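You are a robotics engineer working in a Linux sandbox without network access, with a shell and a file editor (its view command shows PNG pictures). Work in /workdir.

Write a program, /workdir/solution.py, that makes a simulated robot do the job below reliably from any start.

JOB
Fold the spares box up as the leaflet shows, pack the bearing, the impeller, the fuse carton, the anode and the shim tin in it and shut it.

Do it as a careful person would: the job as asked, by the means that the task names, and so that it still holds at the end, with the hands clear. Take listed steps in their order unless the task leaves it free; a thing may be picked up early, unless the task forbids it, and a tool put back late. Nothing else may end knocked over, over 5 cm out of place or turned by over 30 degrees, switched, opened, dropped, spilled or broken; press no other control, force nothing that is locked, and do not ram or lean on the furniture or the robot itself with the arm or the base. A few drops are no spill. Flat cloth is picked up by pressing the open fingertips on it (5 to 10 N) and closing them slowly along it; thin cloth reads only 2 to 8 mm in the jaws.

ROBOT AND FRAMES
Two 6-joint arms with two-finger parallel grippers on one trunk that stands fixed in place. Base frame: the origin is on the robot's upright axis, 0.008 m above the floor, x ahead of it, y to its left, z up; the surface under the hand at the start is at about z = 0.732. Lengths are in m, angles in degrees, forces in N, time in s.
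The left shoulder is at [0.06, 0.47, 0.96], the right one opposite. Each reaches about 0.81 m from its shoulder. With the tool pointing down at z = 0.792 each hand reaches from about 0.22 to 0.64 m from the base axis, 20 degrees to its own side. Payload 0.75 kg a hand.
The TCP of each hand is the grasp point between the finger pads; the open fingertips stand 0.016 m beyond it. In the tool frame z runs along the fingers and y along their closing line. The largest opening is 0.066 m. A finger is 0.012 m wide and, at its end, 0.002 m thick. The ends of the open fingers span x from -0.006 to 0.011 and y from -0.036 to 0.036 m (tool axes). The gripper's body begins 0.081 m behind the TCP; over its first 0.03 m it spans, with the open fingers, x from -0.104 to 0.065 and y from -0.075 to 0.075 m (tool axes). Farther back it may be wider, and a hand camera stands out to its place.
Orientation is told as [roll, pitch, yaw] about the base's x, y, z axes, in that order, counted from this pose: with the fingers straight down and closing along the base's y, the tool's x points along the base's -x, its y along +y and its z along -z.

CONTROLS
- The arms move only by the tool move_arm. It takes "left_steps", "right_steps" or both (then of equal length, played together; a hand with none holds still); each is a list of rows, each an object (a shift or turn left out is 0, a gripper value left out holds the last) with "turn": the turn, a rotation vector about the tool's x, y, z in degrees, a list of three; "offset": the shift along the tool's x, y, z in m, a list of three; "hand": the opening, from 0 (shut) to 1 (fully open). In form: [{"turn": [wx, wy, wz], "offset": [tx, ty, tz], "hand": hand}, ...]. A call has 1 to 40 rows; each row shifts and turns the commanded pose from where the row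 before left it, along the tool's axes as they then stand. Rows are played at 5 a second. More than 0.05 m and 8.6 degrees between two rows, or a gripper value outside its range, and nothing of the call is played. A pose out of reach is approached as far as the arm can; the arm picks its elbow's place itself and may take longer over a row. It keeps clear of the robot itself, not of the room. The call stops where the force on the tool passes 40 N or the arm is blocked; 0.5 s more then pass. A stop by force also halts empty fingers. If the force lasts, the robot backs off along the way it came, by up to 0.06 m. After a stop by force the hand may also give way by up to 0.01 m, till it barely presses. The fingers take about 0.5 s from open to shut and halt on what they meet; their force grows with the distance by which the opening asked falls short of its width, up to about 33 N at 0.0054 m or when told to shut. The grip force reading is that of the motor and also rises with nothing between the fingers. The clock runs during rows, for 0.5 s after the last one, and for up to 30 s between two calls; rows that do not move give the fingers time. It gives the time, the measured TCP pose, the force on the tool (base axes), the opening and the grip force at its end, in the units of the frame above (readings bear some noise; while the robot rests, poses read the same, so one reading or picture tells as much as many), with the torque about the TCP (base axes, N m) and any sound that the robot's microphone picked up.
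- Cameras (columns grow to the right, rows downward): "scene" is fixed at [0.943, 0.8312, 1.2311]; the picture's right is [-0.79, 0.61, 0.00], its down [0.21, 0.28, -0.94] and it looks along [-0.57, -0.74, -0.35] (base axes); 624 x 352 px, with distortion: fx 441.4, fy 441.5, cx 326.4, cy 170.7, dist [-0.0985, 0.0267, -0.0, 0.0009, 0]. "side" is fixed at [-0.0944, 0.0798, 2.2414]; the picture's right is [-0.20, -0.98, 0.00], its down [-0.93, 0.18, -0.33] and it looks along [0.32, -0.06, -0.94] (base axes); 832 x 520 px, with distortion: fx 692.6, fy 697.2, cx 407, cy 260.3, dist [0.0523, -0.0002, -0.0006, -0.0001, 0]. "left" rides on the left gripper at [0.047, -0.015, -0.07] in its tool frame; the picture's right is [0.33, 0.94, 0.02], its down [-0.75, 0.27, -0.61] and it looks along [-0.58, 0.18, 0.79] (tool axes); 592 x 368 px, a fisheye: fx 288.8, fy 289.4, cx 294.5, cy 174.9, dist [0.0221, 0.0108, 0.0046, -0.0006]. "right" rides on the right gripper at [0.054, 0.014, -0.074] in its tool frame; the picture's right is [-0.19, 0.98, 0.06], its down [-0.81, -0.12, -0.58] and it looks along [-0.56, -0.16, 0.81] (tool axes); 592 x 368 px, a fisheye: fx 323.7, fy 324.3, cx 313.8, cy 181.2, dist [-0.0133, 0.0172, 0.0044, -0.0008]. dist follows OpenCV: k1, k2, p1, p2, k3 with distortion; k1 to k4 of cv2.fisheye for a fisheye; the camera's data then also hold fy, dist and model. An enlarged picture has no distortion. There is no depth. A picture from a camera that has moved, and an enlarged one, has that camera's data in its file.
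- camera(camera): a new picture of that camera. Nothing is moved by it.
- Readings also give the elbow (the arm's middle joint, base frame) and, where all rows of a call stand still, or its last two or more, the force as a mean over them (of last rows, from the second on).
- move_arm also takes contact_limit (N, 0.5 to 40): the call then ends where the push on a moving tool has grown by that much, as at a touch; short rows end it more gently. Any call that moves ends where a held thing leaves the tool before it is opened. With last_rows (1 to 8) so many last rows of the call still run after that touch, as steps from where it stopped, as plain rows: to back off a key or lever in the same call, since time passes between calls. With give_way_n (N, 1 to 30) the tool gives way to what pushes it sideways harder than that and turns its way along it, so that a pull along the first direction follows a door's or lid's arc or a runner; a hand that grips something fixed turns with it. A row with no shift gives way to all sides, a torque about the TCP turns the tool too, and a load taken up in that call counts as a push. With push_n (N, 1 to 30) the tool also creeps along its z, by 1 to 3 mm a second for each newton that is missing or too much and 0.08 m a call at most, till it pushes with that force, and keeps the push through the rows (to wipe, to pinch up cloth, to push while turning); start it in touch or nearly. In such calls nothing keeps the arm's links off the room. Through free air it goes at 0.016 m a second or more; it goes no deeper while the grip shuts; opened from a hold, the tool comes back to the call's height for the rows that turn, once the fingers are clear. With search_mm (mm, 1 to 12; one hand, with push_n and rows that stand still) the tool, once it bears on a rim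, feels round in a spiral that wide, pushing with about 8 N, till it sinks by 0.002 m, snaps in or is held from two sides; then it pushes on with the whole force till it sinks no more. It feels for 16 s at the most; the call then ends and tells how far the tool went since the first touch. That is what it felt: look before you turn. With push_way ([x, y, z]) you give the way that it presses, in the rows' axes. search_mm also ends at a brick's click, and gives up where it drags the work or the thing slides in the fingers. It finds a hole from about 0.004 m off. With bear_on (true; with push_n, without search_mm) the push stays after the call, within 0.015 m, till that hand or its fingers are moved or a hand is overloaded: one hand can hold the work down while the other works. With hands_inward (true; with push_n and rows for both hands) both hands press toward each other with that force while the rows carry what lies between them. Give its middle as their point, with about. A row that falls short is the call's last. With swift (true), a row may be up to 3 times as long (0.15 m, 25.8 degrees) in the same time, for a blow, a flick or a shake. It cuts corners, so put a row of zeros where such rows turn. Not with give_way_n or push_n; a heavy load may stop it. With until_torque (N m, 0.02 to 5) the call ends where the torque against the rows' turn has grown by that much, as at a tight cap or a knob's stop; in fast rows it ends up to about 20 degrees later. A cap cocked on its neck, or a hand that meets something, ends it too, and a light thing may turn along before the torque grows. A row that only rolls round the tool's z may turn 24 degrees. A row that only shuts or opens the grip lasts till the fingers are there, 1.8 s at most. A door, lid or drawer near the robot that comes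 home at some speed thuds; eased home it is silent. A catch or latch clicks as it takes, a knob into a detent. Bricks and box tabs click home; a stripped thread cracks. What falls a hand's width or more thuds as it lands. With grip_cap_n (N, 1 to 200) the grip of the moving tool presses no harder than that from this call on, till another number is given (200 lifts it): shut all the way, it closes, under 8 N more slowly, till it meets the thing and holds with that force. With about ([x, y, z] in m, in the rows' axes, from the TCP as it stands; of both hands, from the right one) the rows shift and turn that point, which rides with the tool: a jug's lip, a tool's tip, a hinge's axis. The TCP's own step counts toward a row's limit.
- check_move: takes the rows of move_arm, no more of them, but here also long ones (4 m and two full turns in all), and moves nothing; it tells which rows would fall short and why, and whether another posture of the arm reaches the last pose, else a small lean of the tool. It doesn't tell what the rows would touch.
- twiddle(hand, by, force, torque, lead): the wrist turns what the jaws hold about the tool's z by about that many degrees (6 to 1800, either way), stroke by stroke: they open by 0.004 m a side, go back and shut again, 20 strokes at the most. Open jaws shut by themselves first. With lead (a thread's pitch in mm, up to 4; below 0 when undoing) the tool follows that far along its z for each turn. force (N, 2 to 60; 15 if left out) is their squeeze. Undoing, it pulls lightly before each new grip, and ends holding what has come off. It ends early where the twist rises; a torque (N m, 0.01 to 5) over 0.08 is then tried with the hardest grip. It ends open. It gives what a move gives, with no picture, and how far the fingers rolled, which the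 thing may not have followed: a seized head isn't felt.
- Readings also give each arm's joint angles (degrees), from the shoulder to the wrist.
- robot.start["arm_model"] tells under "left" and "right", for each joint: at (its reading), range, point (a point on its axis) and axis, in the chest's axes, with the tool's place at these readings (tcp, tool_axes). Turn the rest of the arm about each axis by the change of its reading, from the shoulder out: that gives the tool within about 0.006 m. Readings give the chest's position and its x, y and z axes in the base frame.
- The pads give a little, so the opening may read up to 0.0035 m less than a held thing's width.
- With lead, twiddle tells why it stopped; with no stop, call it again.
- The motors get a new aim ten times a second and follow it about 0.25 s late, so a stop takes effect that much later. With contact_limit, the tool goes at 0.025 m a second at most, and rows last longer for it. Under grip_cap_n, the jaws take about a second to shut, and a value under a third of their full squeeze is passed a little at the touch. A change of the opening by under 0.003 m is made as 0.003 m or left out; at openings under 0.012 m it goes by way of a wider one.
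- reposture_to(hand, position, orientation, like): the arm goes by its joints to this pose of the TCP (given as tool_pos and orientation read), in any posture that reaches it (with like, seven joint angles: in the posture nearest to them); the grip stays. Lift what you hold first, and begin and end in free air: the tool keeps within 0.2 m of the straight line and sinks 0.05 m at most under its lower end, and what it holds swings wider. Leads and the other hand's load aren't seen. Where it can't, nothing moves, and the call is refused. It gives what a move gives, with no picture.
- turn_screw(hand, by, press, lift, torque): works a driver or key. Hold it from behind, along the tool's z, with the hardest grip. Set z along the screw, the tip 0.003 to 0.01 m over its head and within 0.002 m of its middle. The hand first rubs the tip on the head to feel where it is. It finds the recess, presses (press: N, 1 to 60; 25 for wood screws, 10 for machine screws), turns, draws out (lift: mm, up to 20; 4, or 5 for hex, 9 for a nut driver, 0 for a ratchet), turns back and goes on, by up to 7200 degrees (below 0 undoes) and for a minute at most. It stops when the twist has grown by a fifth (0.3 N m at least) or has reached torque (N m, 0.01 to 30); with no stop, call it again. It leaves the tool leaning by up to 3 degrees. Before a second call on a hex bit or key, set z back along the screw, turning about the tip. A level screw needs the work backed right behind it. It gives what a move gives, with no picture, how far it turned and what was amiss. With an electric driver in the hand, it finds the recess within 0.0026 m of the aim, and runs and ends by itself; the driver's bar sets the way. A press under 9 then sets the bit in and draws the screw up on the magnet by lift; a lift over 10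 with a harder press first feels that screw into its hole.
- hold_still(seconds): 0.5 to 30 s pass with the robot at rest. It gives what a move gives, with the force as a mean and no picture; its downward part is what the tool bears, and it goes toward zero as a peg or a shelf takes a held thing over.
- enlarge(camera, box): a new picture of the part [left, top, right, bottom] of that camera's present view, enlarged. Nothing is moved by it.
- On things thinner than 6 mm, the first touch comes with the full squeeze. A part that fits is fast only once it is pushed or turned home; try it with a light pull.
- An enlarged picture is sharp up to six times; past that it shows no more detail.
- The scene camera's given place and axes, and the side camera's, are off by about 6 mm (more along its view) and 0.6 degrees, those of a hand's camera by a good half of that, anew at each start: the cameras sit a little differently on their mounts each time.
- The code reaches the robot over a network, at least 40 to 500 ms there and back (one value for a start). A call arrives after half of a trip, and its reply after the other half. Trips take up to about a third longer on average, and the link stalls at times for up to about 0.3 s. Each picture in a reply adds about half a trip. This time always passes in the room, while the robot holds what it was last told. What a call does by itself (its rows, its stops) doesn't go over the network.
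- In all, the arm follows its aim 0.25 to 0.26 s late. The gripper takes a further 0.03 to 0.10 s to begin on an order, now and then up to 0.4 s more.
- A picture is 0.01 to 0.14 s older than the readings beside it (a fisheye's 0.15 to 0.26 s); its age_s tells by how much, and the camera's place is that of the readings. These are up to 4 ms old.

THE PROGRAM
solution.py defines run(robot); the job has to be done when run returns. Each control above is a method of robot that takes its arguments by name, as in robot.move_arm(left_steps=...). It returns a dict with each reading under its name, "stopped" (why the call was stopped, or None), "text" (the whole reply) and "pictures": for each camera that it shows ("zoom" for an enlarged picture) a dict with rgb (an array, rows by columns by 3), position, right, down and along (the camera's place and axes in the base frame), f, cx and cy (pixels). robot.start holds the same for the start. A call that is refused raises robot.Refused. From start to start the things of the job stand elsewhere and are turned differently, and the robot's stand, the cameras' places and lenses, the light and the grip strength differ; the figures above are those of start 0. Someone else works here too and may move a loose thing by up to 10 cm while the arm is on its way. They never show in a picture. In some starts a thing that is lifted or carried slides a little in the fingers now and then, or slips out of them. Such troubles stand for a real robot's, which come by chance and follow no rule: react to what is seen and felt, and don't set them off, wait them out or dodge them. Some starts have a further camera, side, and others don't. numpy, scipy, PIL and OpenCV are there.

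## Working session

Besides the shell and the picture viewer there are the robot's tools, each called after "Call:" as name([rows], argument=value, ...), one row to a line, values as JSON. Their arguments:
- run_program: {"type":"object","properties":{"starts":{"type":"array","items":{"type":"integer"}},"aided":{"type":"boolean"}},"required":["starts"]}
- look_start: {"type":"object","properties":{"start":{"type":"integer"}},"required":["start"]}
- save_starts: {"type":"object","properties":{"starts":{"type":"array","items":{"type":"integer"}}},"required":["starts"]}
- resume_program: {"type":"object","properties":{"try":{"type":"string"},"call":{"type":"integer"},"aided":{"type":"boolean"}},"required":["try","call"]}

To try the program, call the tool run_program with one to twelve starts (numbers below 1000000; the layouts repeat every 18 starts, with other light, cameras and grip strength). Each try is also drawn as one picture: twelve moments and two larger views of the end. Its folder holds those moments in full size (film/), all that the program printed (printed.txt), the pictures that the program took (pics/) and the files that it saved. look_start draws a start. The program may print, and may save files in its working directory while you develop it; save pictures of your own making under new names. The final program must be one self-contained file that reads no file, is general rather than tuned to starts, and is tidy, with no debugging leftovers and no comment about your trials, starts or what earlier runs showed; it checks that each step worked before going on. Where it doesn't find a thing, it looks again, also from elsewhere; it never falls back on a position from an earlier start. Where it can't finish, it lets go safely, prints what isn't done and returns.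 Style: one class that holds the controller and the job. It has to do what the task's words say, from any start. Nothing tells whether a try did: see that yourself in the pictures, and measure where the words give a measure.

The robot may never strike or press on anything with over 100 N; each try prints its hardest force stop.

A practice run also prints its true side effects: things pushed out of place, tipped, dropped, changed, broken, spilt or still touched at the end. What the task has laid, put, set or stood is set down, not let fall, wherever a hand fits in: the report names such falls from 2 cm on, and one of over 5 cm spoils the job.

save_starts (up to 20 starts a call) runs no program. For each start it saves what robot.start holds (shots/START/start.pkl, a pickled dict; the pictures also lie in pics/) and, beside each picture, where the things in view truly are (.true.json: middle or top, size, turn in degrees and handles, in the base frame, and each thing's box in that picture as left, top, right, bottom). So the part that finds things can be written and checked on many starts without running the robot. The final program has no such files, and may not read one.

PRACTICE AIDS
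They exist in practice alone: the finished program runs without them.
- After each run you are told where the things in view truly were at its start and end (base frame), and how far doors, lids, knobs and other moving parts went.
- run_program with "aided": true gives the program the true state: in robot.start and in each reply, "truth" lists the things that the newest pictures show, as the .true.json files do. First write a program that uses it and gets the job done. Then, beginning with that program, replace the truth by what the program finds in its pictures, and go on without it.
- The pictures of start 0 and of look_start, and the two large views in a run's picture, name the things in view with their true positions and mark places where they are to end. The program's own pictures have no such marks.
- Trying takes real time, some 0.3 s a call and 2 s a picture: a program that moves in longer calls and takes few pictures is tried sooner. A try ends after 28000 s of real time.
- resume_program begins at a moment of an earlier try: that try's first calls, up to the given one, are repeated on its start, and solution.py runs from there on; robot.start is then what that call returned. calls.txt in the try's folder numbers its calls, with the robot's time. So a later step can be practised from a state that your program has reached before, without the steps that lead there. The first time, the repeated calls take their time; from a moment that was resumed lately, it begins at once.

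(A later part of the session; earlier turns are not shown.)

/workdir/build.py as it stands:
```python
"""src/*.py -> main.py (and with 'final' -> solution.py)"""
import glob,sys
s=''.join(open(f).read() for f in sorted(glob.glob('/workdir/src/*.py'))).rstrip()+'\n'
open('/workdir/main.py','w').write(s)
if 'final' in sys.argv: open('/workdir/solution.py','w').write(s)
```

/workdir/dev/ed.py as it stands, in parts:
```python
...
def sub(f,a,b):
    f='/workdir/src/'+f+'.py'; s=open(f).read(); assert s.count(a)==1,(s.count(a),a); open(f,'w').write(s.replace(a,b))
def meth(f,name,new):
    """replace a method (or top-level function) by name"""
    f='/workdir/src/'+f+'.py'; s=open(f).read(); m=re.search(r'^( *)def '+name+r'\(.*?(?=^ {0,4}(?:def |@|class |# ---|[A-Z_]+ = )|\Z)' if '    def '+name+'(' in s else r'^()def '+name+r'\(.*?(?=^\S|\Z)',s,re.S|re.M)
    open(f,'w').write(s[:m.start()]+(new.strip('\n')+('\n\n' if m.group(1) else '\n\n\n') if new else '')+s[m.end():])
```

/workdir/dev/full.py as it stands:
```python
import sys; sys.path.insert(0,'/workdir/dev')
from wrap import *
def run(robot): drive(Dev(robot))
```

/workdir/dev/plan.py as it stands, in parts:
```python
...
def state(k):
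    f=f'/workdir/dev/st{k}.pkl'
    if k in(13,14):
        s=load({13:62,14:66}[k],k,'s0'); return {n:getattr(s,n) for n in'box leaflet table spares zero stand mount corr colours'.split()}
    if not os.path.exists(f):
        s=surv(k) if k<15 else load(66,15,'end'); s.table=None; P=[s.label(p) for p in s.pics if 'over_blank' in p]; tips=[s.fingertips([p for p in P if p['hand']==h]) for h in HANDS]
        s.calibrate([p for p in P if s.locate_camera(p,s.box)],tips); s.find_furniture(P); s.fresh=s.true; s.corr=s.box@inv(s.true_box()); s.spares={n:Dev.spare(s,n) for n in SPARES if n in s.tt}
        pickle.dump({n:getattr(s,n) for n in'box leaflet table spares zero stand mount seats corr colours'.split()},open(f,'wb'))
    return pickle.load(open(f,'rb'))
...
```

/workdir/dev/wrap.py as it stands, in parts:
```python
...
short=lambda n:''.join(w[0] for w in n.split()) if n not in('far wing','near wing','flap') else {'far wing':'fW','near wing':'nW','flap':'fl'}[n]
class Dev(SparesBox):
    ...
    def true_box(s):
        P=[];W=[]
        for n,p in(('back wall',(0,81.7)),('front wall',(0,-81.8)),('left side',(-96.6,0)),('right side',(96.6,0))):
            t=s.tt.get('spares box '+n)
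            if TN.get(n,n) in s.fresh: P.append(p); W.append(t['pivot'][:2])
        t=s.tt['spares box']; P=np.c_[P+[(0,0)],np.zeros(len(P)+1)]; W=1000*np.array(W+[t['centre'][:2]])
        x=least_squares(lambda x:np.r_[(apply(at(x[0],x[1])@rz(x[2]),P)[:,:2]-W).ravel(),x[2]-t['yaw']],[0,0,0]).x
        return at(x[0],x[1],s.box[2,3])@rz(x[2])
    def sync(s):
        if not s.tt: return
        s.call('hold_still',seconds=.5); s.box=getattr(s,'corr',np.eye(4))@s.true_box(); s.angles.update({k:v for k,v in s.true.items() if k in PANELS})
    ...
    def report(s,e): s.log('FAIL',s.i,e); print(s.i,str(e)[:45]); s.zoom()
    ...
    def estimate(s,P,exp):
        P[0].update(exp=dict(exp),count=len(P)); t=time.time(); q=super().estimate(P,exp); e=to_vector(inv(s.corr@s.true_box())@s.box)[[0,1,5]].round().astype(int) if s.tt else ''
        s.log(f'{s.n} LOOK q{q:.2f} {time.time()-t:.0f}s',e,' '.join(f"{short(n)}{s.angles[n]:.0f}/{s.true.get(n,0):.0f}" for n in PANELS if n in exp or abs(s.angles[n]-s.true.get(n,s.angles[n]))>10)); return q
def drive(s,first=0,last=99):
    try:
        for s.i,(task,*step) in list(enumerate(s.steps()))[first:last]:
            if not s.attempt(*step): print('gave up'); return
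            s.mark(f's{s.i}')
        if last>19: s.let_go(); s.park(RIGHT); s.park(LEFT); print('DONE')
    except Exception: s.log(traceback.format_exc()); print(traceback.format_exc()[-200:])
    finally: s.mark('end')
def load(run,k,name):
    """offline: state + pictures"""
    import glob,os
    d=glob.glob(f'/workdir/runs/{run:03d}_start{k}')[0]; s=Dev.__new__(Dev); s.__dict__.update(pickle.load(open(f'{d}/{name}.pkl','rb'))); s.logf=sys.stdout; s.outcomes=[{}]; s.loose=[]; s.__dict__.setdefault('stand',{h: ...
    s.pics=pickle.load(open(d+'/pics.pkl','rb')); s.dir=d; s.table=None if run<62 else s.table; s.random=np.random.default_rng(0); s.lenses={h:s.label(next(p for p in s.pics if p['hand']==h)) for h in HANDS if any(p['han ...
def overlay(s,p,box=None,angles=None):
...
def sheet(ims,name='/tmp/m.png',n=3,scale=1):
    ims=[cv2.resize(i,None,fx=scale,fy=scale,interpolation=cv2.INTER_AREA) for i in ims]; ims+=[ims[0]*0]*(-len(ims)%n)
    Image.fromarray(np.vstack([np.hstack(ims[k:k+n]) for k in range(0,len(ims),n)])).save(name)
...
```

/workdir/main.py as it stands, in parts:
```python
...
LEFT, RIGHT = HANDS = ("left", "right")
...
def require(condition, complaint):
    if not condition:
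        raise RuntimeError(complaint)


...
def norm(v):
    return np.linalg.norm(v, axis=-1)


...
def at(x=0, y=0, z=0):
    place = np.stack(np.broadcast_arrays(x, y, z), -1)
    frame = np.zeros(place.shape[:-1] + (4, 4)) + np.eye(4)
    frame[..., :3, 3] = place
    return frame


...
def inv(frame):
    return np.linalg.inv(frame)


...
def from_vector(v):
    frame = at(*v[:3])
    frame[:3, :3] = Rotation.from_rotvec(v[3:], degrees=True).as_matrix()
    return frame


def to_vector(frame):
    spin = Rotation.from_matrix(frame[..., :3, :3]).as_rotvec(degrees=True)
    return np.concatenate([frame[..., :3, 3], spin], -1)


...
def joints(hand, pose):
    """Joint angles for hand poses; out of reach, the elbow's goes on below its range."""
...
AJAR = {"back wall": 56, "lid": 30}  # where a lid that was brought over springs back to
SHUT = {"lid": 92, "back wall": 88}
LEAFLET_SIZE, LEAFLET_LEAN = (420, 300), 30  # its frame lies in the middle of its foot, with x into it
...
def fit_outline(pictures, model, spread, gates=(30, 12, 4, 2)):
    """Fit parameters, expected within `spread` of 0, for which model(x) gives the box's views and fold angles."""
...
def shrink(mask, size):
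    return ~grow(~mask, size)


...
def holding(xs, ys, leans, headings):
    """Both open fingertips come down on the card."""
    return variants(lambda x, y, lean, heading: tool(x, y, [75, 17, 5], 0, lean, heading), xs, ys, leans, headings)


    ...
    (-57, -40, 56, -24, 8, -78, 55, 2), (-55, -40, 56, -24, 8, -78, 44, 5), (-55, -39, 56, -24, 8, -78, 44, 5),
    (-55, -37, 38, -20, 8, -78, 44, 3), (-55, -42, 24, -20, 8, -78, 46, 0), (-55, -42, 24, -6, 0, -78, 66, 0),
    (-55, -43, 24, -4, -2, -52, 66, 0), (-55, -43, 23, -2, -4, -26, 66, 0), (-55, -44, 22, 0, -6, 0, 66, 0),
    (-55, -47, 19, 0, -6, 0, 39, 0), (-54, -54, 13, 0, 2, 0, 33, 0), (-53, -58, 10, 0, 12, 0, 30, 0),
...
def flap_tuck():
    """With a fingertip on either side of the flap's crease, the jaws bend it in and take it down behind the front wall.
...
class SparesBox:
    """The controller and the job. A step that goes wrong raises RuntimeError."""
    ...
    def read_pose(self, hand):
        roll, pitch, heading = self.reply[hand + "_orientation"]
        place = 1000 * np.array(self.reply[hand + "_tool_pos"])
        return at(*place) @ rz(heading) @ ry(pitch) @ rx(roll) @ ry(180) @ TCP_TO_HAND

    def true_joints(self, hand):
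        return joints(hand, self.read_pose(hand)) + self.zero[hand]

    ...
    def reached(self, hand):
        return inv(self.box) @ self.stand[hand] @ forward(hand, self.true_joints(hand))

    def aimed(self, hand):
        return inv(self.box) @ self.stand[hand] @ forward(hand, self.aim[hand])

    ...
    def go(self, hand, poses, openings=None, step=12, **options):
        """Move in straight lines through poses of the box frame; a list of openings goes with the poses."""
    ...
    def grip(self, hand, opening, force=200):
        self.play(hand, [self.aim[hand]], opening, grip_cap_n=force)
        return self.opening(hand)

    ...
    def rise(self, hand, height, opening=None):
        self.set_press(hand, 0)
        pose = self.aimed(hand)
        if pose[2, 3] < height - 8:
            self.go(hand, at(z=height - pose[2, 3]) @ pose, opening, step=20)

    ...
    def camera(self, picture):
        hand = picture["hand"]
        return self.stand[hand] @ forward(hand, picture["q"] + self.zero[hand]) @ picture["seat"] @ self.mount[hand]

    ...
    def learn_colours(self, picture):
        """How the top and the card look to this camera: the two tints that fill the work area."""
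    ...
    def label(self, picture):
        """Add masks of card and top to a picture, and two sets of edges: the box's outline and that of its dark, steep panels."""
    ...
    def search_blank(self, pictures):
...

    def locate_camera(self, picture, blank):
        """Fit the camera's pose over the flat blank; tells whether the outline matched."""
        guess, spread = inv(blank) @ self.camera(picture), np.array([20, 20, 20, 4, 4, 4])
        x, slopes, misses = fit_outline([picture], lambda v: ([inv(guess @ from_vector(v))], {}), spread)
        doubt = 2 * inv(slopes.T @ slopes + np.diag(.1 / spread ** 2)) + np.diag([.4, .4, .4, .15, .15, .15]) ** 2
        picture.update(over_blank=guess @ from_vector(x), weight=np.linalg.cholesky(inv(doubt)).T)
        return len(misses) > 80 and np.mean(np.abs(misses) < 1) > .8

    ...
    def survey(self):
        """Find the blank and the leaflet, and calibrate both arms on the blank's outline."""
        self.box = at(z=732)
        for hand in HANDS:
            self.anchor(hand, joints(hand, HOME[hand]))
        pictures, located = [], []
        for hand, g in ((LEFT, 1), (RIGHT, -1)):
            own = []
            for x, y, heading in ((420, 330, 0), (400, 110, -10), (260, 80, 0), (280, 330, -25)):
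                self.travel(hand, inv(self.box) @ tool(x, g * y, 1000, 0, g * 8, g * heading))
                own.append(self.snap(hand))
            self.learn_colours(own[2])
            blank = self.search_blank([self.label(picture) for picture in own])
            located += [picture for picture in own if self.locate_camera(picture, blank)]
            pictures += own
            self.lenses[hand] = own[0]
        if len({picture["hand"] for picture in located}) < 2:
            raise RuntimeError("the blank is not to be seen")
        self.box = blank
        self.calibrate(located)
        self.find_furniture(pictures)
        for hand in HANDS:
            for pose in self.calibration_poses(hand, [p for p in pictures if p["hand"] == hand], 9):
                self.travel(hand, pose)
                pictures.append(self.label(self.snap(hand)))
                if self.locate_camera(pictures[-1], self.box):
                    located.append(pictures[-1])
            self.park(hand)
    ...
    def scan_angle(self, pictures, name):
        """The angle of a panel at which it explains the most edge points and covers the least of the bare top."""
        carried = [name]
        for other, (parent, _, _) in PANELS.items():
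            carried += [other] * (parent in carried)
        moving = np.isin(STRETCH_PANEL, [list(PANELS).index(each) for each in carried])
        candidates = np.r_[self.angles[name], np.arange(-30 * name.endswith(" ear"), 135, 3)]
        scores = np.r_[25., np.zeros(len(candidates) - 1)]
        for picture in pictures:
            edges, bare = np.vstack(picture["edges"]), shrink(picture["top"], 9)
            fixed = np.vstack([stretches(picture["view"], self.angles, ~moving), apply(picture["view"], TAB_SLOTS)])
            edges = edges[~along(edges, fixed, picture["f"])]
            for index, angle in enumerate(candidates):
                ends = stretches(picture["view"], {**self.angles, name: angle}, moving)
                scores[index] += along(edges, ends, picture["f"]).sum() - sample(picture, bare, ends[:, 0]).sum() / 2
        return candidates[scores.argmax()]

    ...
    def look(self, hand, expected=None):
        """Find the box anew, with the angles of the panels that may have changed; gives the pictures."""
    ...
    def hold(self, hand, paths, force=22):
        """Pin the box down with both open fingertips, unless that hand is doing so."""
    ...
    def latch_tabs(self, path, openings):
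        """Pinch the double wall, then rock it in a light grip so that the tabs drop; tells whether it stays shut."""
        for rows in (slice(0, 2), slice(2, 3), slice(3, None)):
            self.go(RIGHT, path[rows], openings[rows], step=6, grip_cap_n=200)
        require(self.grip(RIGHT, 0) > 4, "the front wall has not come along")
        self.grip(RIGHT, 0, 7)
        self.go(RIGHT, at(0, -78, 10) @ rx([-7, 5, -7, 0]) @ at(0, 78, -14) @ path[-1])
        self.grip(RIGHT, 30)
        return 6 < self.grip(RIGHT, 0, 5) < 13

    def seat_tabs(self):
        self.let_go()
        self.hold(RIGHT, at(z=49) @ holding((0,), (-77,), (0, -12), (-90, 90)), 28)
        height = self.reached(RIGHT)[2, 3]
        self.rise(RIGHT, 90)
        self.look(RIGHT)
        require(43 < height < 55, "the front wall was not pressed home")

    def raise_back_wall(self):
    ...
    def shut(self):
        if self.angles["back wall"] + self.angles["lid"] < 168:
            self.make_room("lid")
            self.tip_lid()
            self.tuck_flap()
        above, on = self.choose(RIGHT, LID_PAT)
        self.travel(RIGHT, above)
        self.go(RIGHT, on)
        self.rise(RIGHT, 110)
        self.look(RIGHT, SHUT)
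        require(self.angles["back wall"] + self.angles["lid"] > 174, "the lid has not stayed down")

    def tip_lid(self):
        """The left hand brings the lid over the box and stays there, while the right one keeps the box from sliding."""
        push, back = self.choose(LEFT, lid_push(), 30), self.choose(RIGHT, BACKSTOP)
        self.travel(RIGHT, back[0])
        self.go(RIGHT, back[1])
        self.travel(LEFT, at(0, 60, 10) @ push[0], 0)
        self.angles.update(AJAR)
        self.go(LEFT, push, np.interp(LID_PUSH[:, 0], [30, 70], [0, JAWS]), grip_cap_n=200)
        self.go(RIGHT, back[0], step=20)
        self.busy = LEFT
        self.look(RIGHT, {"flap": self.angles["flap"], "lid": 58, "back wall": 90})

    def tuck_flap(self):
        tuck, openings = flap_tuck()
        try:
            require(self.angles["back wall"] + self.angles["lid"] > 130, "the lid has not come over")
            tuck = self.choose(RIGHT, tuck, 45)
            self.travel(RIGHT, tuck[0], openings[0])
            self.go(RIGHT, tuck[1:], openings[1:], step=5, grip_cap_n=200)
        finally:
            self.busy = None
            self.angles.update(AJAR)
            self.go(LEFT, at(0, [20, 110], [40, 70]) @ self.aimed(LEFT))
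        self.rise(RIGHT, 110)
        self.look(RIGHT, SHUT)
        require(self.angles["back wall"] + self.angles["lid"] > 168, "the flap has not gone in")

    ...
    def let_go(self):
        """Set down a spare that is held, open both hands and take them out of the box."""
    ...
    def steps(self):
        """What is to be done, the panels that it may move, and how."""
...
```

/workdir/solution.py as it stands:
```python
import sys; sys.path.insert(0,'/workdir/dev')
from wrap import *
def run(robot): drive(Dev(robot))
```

View /tmp/m.png

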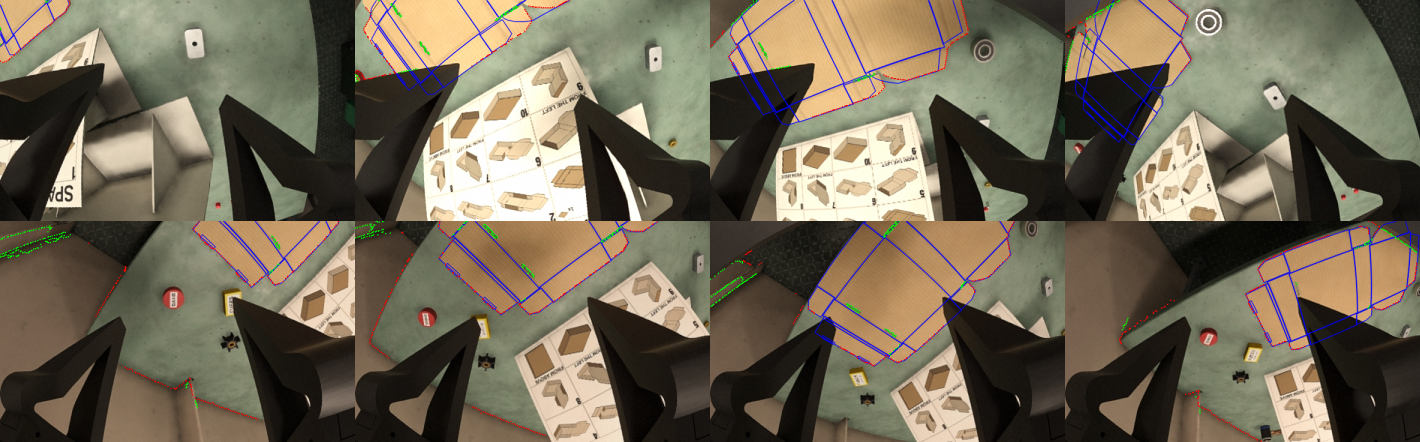

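```bash
cd /workdir && cat dev/ed.py && cat > /tmp/e.py <<'E'
import sys; sys.path.insert(0,'/workdir/dev')
from ed import *
meth('c_see','locate_camera','''    def locate_camera(self, picture, blanks):
        """Fit the camera's pose over the flat blank, which lies near one of these places; tells whether the outline matched."""
        spread = np.array([20, 20, 20, 4, 4, 4])
        fits = [(guess, *fit_outline([picture], lambda v: ([inv(guess @ from_vector(v))], {}), spread))
                for guess in inv(np.reshape(blanks, (-1, 4, 4))) @ self.camera(picture)]
        guess, x, slopes, misses = max(fits, key=lambda fit: np.sum(np.abs(fit[3]) < 1))
        doubt = 2 * inv(slopes.T @ slopes + np.diag(.1 / spread ** 2)) + np.diag([.4, .4, .4, .15, .15, .15]) ** 2
        picture.update(over_blank=guess @ from_vector(x), weight=np.linalg.cholesky(inv(doubt)).T)
        return len(misses) > 80 and np.mean(np.abs(misses) < 1) > .85
''')
sub('c_see','''        pictures, located = [], []
        for hand, g in''','''        pictures, blanks = [], []
        for hand, g in''')
sub('c_see','''            blank = self.search_blank([self.label(picture) for picture in own])
            located += [picture for picture in own if self.locate_camera(picture, blank)]
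            pictures += own
            self.lenses[hand] = own[0]
        if len({picture["hand"] for picture in located}) < 2:
            raise RuntimeError("the blank is not to be seen")
        self.box = blank
''','''            blanks += list(self.search_blank([self.label(picture) for picture in own]) @ at(0, [-45, 45, 0]))
            pictures += own
            self.lenses[hand] = own[0]
        located = [picture for picture in pictures if self.locate_camera(picture, blanks)]
        require(len({picture["hand"] for picture in located}) == 2, "the blank is not to be seen")
        self.box = blanks[-1]
''')
sub('a_head','SHUT = {"lid": 92, "back wall": 88}','SHUT = {"lid": 91, "back wall": 88, "flap": 88}')
sub('d_look','''np.arange(-30 * name.endswith(" ear"), 135, 3)]''','''np.arange(-30 * name.endswith(" ear"), 94 if name in SHUT else 135, 3)]''')
sub('e_job','require(self.grip(RIGHT, 0) > 4, "the front wall has not come along")','require(self.grip(RIGHT, 0) > 6.3, "the inner wall has not come along")')
sub('a_strokes','''    (-55, -37, 38, -20, 8, -78, 44, 3), (-55, -42, 24, -20, 8, -78, 46, 0), (-55, -42, 24, -6, 0, -78, 66, 0),
    (-55, -43, 24, -4, -2, -52, 66, 0), (-55, -43, 23, -2, -4, -26, 66, 0), (-55, -44, 22, 0, -6, 0, 66, 0),''','''    (-55, -38, 38, -20, 8, -78, 44, 3), (-55, -44, 25, -20, 8, -78, 46, 0), (-55, -44, 25, -6, 0, -78, 66, 0),
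    (-55, -44, 25, -4, -2, -52, 66, 0), (-55, -44, 24, -2, -4, -26, 66, 0), (-55, -45, 22, 0, -6, 0, 66, 0),''')
meth('e_job','seat_tabs','''    def seat_tabs(self):
        self.let_go()
        self.hold(RIGHT, at(z=49) @ holding((0,), (-75,), (0, -12), (-90, 90)), 28)
        height = self.reached(RIGHT)[2, 3]
        self.rise(RIGHT, 110)
        self.look(RIGHT)
        require(43 < height < 55, "the front wall was not pressed home")
''')
sub('e_job','''        self.rise(RIGHT, 110)
        self.look(RIGHT, SHUT)
        require(self.angles["back wall"] + self.angles["lid"] > 174, "the lid has not stayed down")''','''        self.seat_tabs()
        require(self.angles["back wall"] + self.angles["lid"] > 174, "the lid has not stayed down")''')
sub('e_job','''            self.go(RIGHT, tuck[1:], openings[1:], step=5, grip_cap_n=200)
''','''            self.go(RIGHT, tuck[1:6], openings[1:6], step=5, grip_cap_n=200)
            self.go(LEFT, at(0, 4) @ self.aimed(LEFT))  # the back wall leans back, so the flap clears the front one
            self.go(RIGHT, tuck[6:], openings[6:], step=5)
''')
E
python3 /tmp/e.py && python3 build.py && cat > /tmp/sv.py <<'E'
import sys; sys.path.insert(0,'/workdir/dev')
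from wrap import *
from multiprocessing import Pool
def one(a):
    s=load(*a,'s0'); true=s.box.copy(); P=s.pics[:8]; ref=[inv(true)@s.camera(p) for p in P]
    for h in HANDS: s.zero[h]=np.zeros(6); s.mount[h]=np.eye(4); s.stand[h]=np.eye(4)
    s.table=None; s.leaflet=None; s.box=at(z=732); B=[]
    for k in (0,4):
        own=P[k:k+4]; s.learn_colours(own[2]); B+=list(s.search_blank([s.label(p) for p in own])@at(0,[-45,45,0]))
    t=time.time()
    out=' '.join(f"{'+' if s.locate_camera(p,B) else '-'}{norm((inv(r)@p['over_blank'])[:3,3]):.0f}" for p,r in zip(P,ref))
    return f"{a} {out} {time.time()-t:.0f}s"
with Pool(4) as p: print('\n'.join(p.map(one,[(70,k) for k in (12,18,21,22,26,10,11,13,33)]+[(69,k) for k in (0,2,3,4,5,6,7,8)])))
E
OMP_NUM_THREADS=1 python3 /tmp/sv.py; nproc
```

```text
"""tiny editing helpers"""
import re
def sub(f,a,b):
    f='/workdir/src/'+f+'.py'; s=open(f).read(); assert s.count(a)==1,(s.count(a),a); open(f,'w').write(s.replace(a,b))
def meth(f,name,new):
    """replace a method (or top-level function) by name"""
    f='/workdir/src/'+f+'.py'; s=open(f).read(); m=re.search(r'^( *)def '+name+r'\(.*?(?=^ {0,4}(?:def |@|class |# ---|[A-Z_]+ = )|\Z)' if '    def '+name+'(' in s else r'^()def '+name+r'\(.*?(?=^\S|\Z)',s,re.S|re.M)
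    open(f,'w').write(s[:m.start()]+(new.strip('\n')+('\n\n' if m.group(1) else '\n\n\n') if new else '')+s[m.end():])
(70, 12) -19 +7 +2 -9 +4 +0 +4 +2 2s
(70, 18) -41 +3 +4 -17 +1 +1 +0 +2 3s
(70, 21) -15 +2 +1 -4 +4 +2 +1 +1 4s
(70, 22) -8 +3 +1 +2 -13 +3 +2 +1 3s
(70, 26) -66 -66 +3 -11 -70 +2 +2 +3 3s
(70, 10) -5 +1 +0 -5 +2 +2 +2 +1 3s
(70, 11) -18 +1 +0 +6 -11 +5 +3 +4 4s
(70, 13) -16 +5 +2 -12 +1 +1 +1 +2 4s
(70, 33) +7 +1 +1 +2 +0 +1 +1 +1 3s
(69, 0) -32 +4 +1 -27 +2 +2 +2 +2 5s
(69, 2) -4 +0 +1 +9 -3 +3 +9 +3 3s
(69, 3) -6 +1 +3 +1 -9 +3 +1 +3 3s
(69, 4) +5 +2 +2 +0 -32 +4 +1 +1 3s
(69, 5) -4 +2 +3 +8 +2 +1 +1 +1 4s
(69, 6) -17 +1 +1 +3 +2 +2 +2 +1 3s
(69, 7) -68 +1 +1 -3 -4 +3 +1 +2 2s
(69, 8) -67 -7 +1 -15 -66 +14 +2 +2 1s
2
```

```bash
cd /workdir && cat > /tmp/e.py <<'E'
import sys; sys.path.insert(0,'/workdir/dev')
from ed import *
sub('c_see','''        pictures, blanks = [], []
''','''        pictures, blanks = [], []
        views = np.array([(420, 330, 0), (400, 110, -10), (260, 80, 0), (280, 330, -25)], float)
        if self.lenses:  # a further attempt looks from elsewhere
            views += self.random.uniform((-30, -110, -25), (0, -40, 10), (4, 3))
''')
sub('c_see','for x, y, heading in ((420, 330, 0), (400, 110, -10), (260, 80, 0), (280, 330, -25)):','for x, y, heading in views:')
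E
python3 /tmp/e.py && python3 build.py && cat > /tmp/lk.py <<'E'
import sys,io; sys.path.insert(0,'/workdir/dev')
from wrap import *
from multiprocessing import Pool
def one(a):
    s=load(*a,'s18'); n0=s.n; s.logf=io.StringIO()
    for i,p in enumerate(s.pics):
        if p['n']>n0 and 'exp' in p and p['exp'].get('lid')==92:
            P=[s.label(q) for q in s.pics[i:i+p['count']]]; s.box=p['box']; s.angles=dict(p['angles']); s.true=P[-1]['true']; s.tt=P[-1]['tt']; s.fresh={}
            if s.angles['lid']>95: s.angles.update(SHUT); s.box=last
            s.estimate(P,dict(SHUT)); last=s.box
    return f"{a} "+s.logf.getvalue().strip().replace('\n',' | ')
with Pool(2) as p: print('\n'.join(p.map(one,[(70,k) for k in (12,21,22,26,10,11,13,33)]+[(69,k) for k in (2,5,6,7)])))
E
OMP_NUM_THREADS=1 python3 /tmp/lk.py
```

```text
(70, 12) 589 LOOK q0.97 1s [1 0 0] bw89/87 l87/88 fl87/90 | 589 LOOK q0.93 1s [1 0 0] bw91/88 l91/94 fl81/86
(70, 21) 587 LOOK q0.95 1s [3 2 0] bw92/88 l87/90 fl88/90 | 587 LOOK q0.90 1s [1 1 0] bw89/88 l93/93 fl79/87
(70, 22) 581 LOOK q0.91 1s [4 2 0] bw90/88 l61/91 fl94/88 | 581 LOOK q0.94 1s [-1  1  0] bw88/88 l95/93 fl92/87
(70, 26) 617 LOOK q0.96 1s [4 2 0] bw92/87 l87/90 fl84/89 | 617 LOOK q0.95 1s [ 3  1 -1] bw90/88 l92/94 fl79/86
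(70, 10) 583 LOOK q0.94 1s [-2  1  0] bw91/88 l88/90 fl82/89 | 583 LOOK q0.94 1s [1 0 0] bw91/88 l110/93 fl67/87
(70, 11) 652 LOOK q0.90 1s [-2  0  0] bw89/88 l92/90 fl92/89 | 652 LOOK q0.88 1s [-2  1  0] bw90/88 l91/93 fl82/87
(70, 13) 660 LOOK q0.97 1s [1 1 0] bw89/88 l92/91 fl80/89 | 660 LOOK q0.93 1s [1 1 0] bw92/88 l97/93 fl74/87
(70, 33) 547 LOOK q0.96 2s [-1  0  0] bw49/49 l47/44 fl54/66 | 547 LOOK q0.94 1s [-1  0  0] bw89/87 l91/91 fl91/88 | 547 LOOK q0.91 1s [-1  0  0] bw89/88 l93/93 fl90/87
(69, 2) 765 LOOK q0.88 1s [-2  0  0] bw90/87 l89/91 fl85/88 | 765 LOOK q0.91 1s [-1  0  0] bw90/87 l91/92 fl81/87
(69, 5) 
(69, 6) 758 LOOK q0.95 1s [2 0 0] bw92/88 l88/90 fl84/89 | 758 LOOK q0.96 1s [2 0 0] bw89/88 l93/92 fl89/88
(69, 7) 
```

```bash
cd /workdir && cat > /tmp/lk2.py <<'E'
import sys,io; sys.path.insert(0,'/workdir/dev')
from wrap import *
s=load(70,22,'s18'); n0=s.n
i,p=[(i,p) for i,p in enumerate(s.pics) if p['n']>n0 and 'exp' in p and p['exp'].get('lid')==92][0]
P=[s.label(q) for q in s.pics[i:i+p['count']]]; s.box=p['box']; s.angles=dict(p['angles']); s.true=P[-1]['true']; s.tt=P[-1]['tt']; s.fresh={}
o=s.fit_box
def f(*a):
    q=o(*a); print(a[2],round(q,2),[round(s.angles[k]) for k in SHUT]); return q
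s.fit_box=f
s.estimate(P,dict(SHUT)); sheet([overlay(s,q) for q in P],scale=.8)
E
python3 /tmp/lk2.py
```

```text
(40, 14, 5) 0.95 [90, 90, 88]
(10, 4, 2) 0.91 [62, 90, 94]
(2,) 0.91 [61, 90, 94]
581 LOOK q0.91 1s [4 2 0] bw90/88 l61/91 fl94/88
```

View /tmp/m.png

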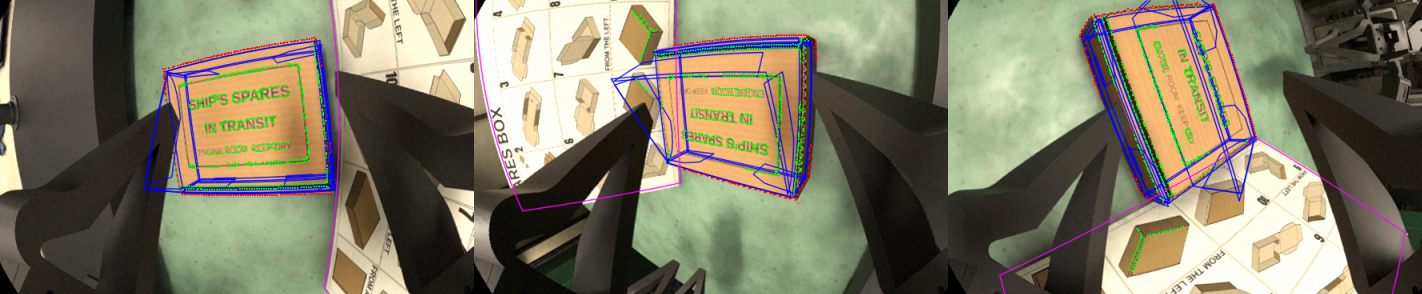

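```bash
cd /workdir && cat > dev/reg.py <<'E'
"""regression of looks: reg.py OUT RUN [starts]"""
import sys,io,glob,os; sys.path.insert(0,'/workdir/dev')
from wrap import *
from multiprocessing import Pool
def one(a):
    s=load(*a,'end'); out=[]; s.logf=io.StringIO()
    for i,p in enumerate(s.pics):
        if 'exp' in p:
            P=[s.label(dict(q)) for q in s.pics[i:i+p['count']]]; s.box=p['box']; s.angles=dict(p['angles']); s.true=P[-1]['true']; s.tt=P[-1]['tt']; s.fresh={}; exp=dict(p['exp'])
            if s.angles['lid']>95: continue
            if exp.get('lid')==92: exp=dict(SHUT)
            s.random=np.random.default_rng(0); q=SparesBox.estimate(s,P,exp); e=to_vector(inv(s.corr@s.true_box())@s.box)[[0,1,5]]
            out.append((a,P[-1]['n'],q,e,{short(n):(s.angles[n],s.true.get(n,0)) for n in exp}))
    return out
if __name__=='__main__':
    jobs=[(int(r),int(d.split('start')[1])) for r in sys.argv[2].split(',') for d in sorted(glob.glob(f'/workdir/runs/{int(r):03d}_start*')) if os.path.exists(d+'/pics.pkl')]
    with Pool(2) as p: R=sum(p.map(one,jobs,1),[])
    pickle.dump(R,open(sys.argv[1],'wb')); print(len(R),'looks; rms',np.sqrt(np.mean([r[3]**2 for r in R],0)))
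    for a,n,q,e,A in R:
        bad={k:v for k,v in A.items() if abs(v[0]-v[1])>(7 if k not in('fl','wt','iw') else 14)}
        if bad or norm(e[:2])>4.5: print(a,n,f'q{q:.2f}',e.round(),' '.join(f'{k}{v[0]:.0f}/{v[1]:.0f}' for k,v in bad.items()))
E
export OMP_NUM_THREADS=1; time python3 dev/reg.py /tmp/r0.pkl 70
```

```text
284 looks; rms [0.9 2.9 0.3]
(70, 11) 257 q0.95 [-1. -0. -0.] nbe-3/-14
(70, 13) 674 q0.79 [  1. -10.  -0.] l71/59 bw80/91
(70, 18) 370 q0.40 [  0. -45.   0.] 
(70, 18) 379 q0.72 [ 0. -1.  0.] wt51/25 iw86/8
(70, 18) 392 q0.62 [ 1. -1.  0.] wt73/24 iw103/8
(70, 18) 404 q0.67 [0. 2. 0.] wt53/24 iw128/8
(70, 22) 606 q0.91 [4. 2. 0.] l61/91
(70, 26) 631 q0.86 [  1. -10.  -0.] l69/59 bw80/91
real	4m0.780s
user	7m45.649s
sys	0m2.268s
```

```bash
cd /workdir && cat > /tmp/e.py <<'E'
import sys; sys.path.insert(0,'/workdir/dev')
from ed import *
sub('e_job','''        self.busy = LEFT
        self.look(RIGHT, {"flap": self.angles["flap"], "lid": 58, "back wall": 90})

    def tuck_flap(self):
        tuck, openings = flap_tuck()
        try:
''','''
    def tuck_flap(self):
        tuck, openings = flap_tuck()
        self.busy, self.angles["back wall"] = LEFT, 90
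        try:
            self.look(RIGHT, {"flap": self.angles["flap"], "lid": 58})
''')
sub('d_look','''            edges, bare = np.vstack(picture["edges"]), shrink(picture["top"], 9)
''','''            edges, bare = np.vstack(picture["edges"][:1 if printed else 2]), shrink(picture["top"], 9)
''')
sub('d_look','''        scores = np.r_[25., np.zeros(len(candidates) - 1)]
''','''        scores = np.r_[25., np.zeros(len(candidates) - 1)]
        printed = self.angles["back wall"] + self.angles["lid"] > 120  # the lid's lettering looks like edges
''')
E
python3 /tmp/e.py && python3 build.py && sed -i "s/            if exp.get('lid')==92: exp=dict(SHUT)/            if exp.get('lid')==92: exp=dict(SHUT)\n            if exp.get('lid')==58: exp.pop('back wall',0); s.angles['back wall']=90\n            if len(sys.argv)>3 and exp.get('lid',0)<40: continue/" dev/reg.py && export OMP_NUM_THREADS=1; time python3 dev/reg.py /tmp/r1.pkl 69,70 lid; python3 -c "
import pickle
for a,n,q,e,A in pickle.load(open('/tmp/r1.pkl','rb')): print(a[1],f'q{q:.2f}',e.round(),' '.join(f'{k}{v[0]:.0f}/{v[1]:.0f}' for k,v in A.items()),end=' | ')"
```

```text
26 looks; rms [2.  1.2 0.3]
(69, 5) 672 q0.90 [0. 2. 0.] fl77/50
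(69, 5) 702 q0.91 [3. 1. 0.] fl100/64
(70, 22) 606 q0.93 [4. 2. 0.] 
2 q0.95 [ 1. -1.  0.] fl48/50 l42/40 | 2 q0.88 [-2.  0. -0.] l89/91 bw90/87 fl85/88 | 5 q0.90 [0. 2. 0.] fl77/50 l43/40 | 5 q0.91 [3. 1. 0.] fl100/64 l43/41 | 6 q0.93 [ 1. -1.  0.] fl47/50 l60/58 | 6 q0.94 [3. 0. 0.] l89/90 bw91/88 fl87/89 | 7 q0.93 [ 1.  0. -0.] fl49/50 l41/39 | 10 q0.90 [-2.  0.  0.] fl47/50 l61/59 | 10 q0.94 [-2.  1.  0.] l88/90 bw91/88 fl82/89 | 11 q0.88 [-0. -2. -0.] fl50/50 l61/60 | 11 q0.90 [-2. -0. -0.] l92/90 bw89/88 fl92/89 | 12 q0.91 [ 1. -0. -0.] fl46/50 l61/60 | 12 q0.95 [ 1.  0. -0.] l92/88 bw89/87 fl93/90 | 13 q0.96 [ 1. -1. -0.] fl44/50 l61/59 | 13 q0.97 [ 1.  1. -0.] l92/91 bw89/88 fl80/89 | 21 q0.91 [-0. -2. -0.] fl49/50 l61/60 | 21 q0.95 [ 3.  2. -0.] l87/90 bw92/88 fl88/90 | 22 q0.91 [4. 0. 0.] fl44/50 l60/59 | 22 q0.93 [4. 2. 0.] l88/91 bw91/88 fl83/88 | 26 q0.95 [ 2. -2. -1.] fl46/50 l60/59 | 26 q0.96 [ 4.  1. -1.] l89/90 bw90/87 fl90/89 | 33 q0.94 [0. 1. 1.] fl45/49 l60/59 | 33 q0.96 [-1.  0. -0.] l47/44 bw49/49 fl54/66 | 33 q0.90 [-1.  3. -0.] fl66/66 l55/58 | 33 q0.94 [-1.  0.  0.] l91/91 bw89/87 fl91/88 | 33 q0.91 [-1.  0.  0.] l93/93 bw89/88 fl90/87 | 
real	0m39.088s
user	1m14.515s
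sys	0m2.085s
```

```bash
cd /workdir && cat > solution.py <<'E'
import sys; sys.path.insert(0,'/workdir/dev')
from wrap import *
def run(robot):
    s=Dev(robot,'/workdir/runs/070_start18/s5.pkl'); s.reply=robot.start; old=dict(s.angles); s.sync(); s.angles=old
    for h in HANDS: s.sent[h]=joints(h,s.read_pose(h)); s.aim[h]=s.true_joints(h); s.adrift.add(h)
    s.i=6; s.loose=s.steps()[6][1]
    try:
        s.let_go(); s.look(RIGHT)
    except RuntimeError as e: s.report(e)
    drive(s,6,8)
E
```

```text
(no output)
```

Call:
resume_program(try="070_start18", call=352, aided=true)

```text
start 18: the program ran to its end; ended at 1096 s after 71 calls; force stops 1, the hardest at 40 N; side effects: none; picture: runs/071_start18/film.png
truly, at the start (base frame, m): spares box middle [0.324, -0.24, 0.744], turned 0.0 degrees; bearing middle [0.648, 0.09, 0.753], turned 98.0 degrees; spares box inside top [0.324, -0.239, 0.746], turned 0.0 degrees; impeller middle [0.565, -0.542, 0.753], turned -150.0 degrees; fuse carton middle [0.34, -0.56, 0.753], turned -85.0 degrees; anode middle [0.478, -0.434, 0.752], turned 122.0 degrees; shim tin middle [0.453, 0.301, 0.753], turned -106.0 degrees; spares box lid middle [0.322, -0.033, 0.744], turned to 0.0 degrees (shut 90.0, open 0.0); spares box left lid wing middle [0.212, -0.031, 0.744], turned to 0.0 degrees (shut 90.0, open 0.0); spares box lid flap middle [0.322, 0.063, 0.744], turned to 0.0 degrees (shut 90.0, open 0.0); spares box back wall middle [0.323, -0.134, 0.744], turned to -0.0 degrees (shut 90.0, open 0.0); spares box left back ear middle [0.202, -0.136, 0.744], turned to 0.0 degrees (shut 90.0, open 0.0); spares box right lid wing middle [0.433, -0.029, 0.744], turned to 0.0 degrees (shut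 90.0, open 0.0); spares box right back ear middle [0.444, -0.134, 0.744], turned to 0.0 degrees (shut 90.0, open 0.0); spares box wall top middle [0.325, -0.375, 0.744], turned to -0.0 degrees (shut 90.0, open 0.0); spares box front wall middle [0.325, -0.347, 0.744], turned to -0.0 degrees (shut 90.0, open 0.0)
truly, at the end (base frame, m): spares box middle [0.397, -0.059, 0.745], turned 5.0 degrees; bearing middle [0.648, 0.09, 0.753], turned 98.0 degrees; spares box inside top [0.397, -0.058, 0.746], turned 5.0 degrees; impeller middle [0.565, -0.542, 0.753], turned -150.0 degrees; fuse carton middle [0.34, -0.56, 0.753], turned -85.0 degrees; anode middle [0.478, -0.434, 0.752], turned 122.0 degrees; shim tin middle [0.453, 0.31, 0.753], turned -101.0 degrees; spares box wall top middle [0.403, -0.138, 0.794], turned to 89.7 degrees (shut 90.0, open 0.0); spares box right side middle [0.493, -0.052, 0.769], turned to 90.3 degrees (shut 90.0, open 0.0); spares box right back ear middle [0.485, 0.054, 0.769], turned to -1.1 degrees (shut 90.0, open 0.0); spares box inner wall middle [0.403, -0.134, 0.769], turned to 89.5 degrees (shut 90.0, open 0.0); spares box front wall middle [0.403, -0.141, 0.769], turned to 89.4 degrees (shut 90.0, open 0.0); spares box right front ear middle [0.47, -0.132, 0.769], turned to 89.6 degrees (shut 90.0, open 0.0); spares box left front ear middle [0.336, -0.143, 0.769], turned to 89.6 degrees (shut 90.0, open 0.0); spares box back wall middle [0.389, 0.046, 0.745], turned to -0.0 degrees (shut 90.0, open 0.0); spares box left side middle [0.3, -0.067, 0.769], turned to 89.2 degrees (shut 90.0, open 0.0)
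truly, parts that move: spares box lid turns from 90 (shut) to 0 (open) degrees: 0 at the start, -0.1 to 0.1 on the way, -0 at the end; spares box left lid wing turns from 90 (shut) to 0 (open) degrees: 0 at the start, 0 to 0.2 on the way, 0.2 at the end; spares box lid flap turns from 90 (shut) to 0 (open) degrees: 0 at the start, 0 to 0 on the way, 0 at the end; spares box back wall turns from 90 (shut) to 0 (open) degrees: -0 at the start, -0.1 to 1.9 on the way, -0 at the end; spares box left back ear turns from 90 (shut) to 0 (open) degrees: 0 at the start, -24.8 to 0.6 on the way, -8.6 at the end; spares box right lid wing turns from 90 (shut) to 0 (open) degrees: 0 at the start, 0 to 0.2 on the way, 0.2 at the end; spares box right back ear turns from 90 (shut) to 0 (open) degrees: 0 at the start, -7.2 to 0 on the way, -1.1 at the end; spares box wall top turns from 90 (shut) to 0 (open) degrees: -0 at the start, -0 to 98.2 on the way, 89.7 at the end
```

```bash
cd /workdir; python3 build.py; cp dev/full.py solution.py; dev/lg 71 18 | grep -E " wt[0-9]|LOOK" | cut -c1-110; dev/lg 70 18 66 193 "prise|LOOK|FAIL|OFF" | cut -c1-90 | tr '\n' ';' | sed 's/fold_side\/prise//g; s/prise\///g' | cut -c1-3800
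```

```text
330 r let_go/grip [-55 -80 26] w29 N0 P23 wt19 fw59 iw7 @7,18,1,0 tilt1
338 LOOK q0.88 15s [0 -1 0] fw52/52 wt15/22 iw17/8 fs76/76 ns76/76 nfe101/82
352 LOOK q0.95 1s [1 0 0] fw51/51 wt13/22 iw20/8 fs77/75 ns81/79 nfe101/88
358 r roll_front_wall [-88 -84 59] w66 N0 P2 nfe90 iw10 wt32 fw87
359 r roll_front_wall [-88 -51 46] w66 N0 P2 nfe107 ns83 iw19 wt62 fw91 ffe108
360 r roll_front_wall [-76 -43 33] w49 N7 P2 nfe103 ns92 iw23 wt78 ffe102
361 r roll_front_wall [-53 -68 19] w39 N2 P3 nfe93 iw36 wt94 ns90 ffe91 @4,3,-2,2 (lost)
364 r roll_front_wall/latch_tabs [-52 -70 20] w30 N4 P42 iw46 wt98 @6,6,-1,1 (lost)
367 r roll_front_wall/latch_tabs [-51 -72 21] w22 N30 P17 wt93 iw65 @7,8,-1,1
368 r roll_front_wall/latch_tabs [-50 -78 23] w8 N32 P25 nfe90 wt70 iw110 ns88 ffe90
371 r roll_front_wall/latch_tabs [-49 -79 18] w9 N7 P21 iw101 wt80 heard: click, click
386 LOOK q0.96 1s [0 0 0]
389 r hold/press [-2 -77 48] w66 N0 P24 wt85 iw94
390 r hold/press [-1 -77 47] w66 N0 P27 wt90 iw90
397 LOOK q0.96 0s [0 0 0]
79 LOOK q0.96 1s [1 0 0] fs0/0 ffe1/0 fbe-1/0;91 LOOK q0.96 0s [1 -1 0] fs0/0 ffe-0/0 fbe-0/0;92 r travel [116 0 56] w66 N0 P-2 @3,7,-1,1;94 r press [117 0 -3] w65 N0 P18;95 r press [117 0 -3] w65 N0 P26;OFF 37;OFF 25;OFF 22;OFF -54;100 r grip [115 0 -4] w60 N10 P24;102 r grip [106 2 15] w52 N0 P-2;110 LOOK q0.94 0s [1 0 0] fs-1/0;113 r press [116 -2 -3] w66 N0 P28;OFF 17;OFF 18;OFF 11;OFF -42;118 r grip [115 -2 -3] w61 N9 P20;120 r grip [106 0 15] w52 N0 P-3;128 LOOK q0.97 0s [0 0 0] fs1/1;131 r press [113 0 -2] w65 N0 P21 stopped in row 1 40 N;FAIL 1 stopped in row 1 40 N;140 LOOK q0.97 0s [1 1 0] fs-1/1 ffe1/0 fbe-1/0;141 r travel [115 0 58] w66 N0 P1 @3,5,-1,1;143 r press [114 0 -3] w65 N0 P26;OFF 15;145 r grip [118 0 -4] w56 N4 P19;146 r grip [115 0 -3] w63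 N1 P0;153 LOOK q0.97 0s [1 1 0] fs-0/1;156 r press [114 1 -3] w65 N0 P23;157 r press [114 1 -3] w65 N0 P27;OFF 29;OFF 19;OFF 18;OFF -43;162 r grip [113 1 -3] w63 N10 P23;163 r  [106 2 16] w55 N6 P23 fs51;164 r grip [107 1 18] w60 N0 P-0 fs22 @-0,5,-2,1;172 LOOK q0.96 0s [0 1 0] fs22/22;193 LOOK q0.96 1s [0 1 0] fs77/76 ffe-0/-1 fbe-0/-1;
```

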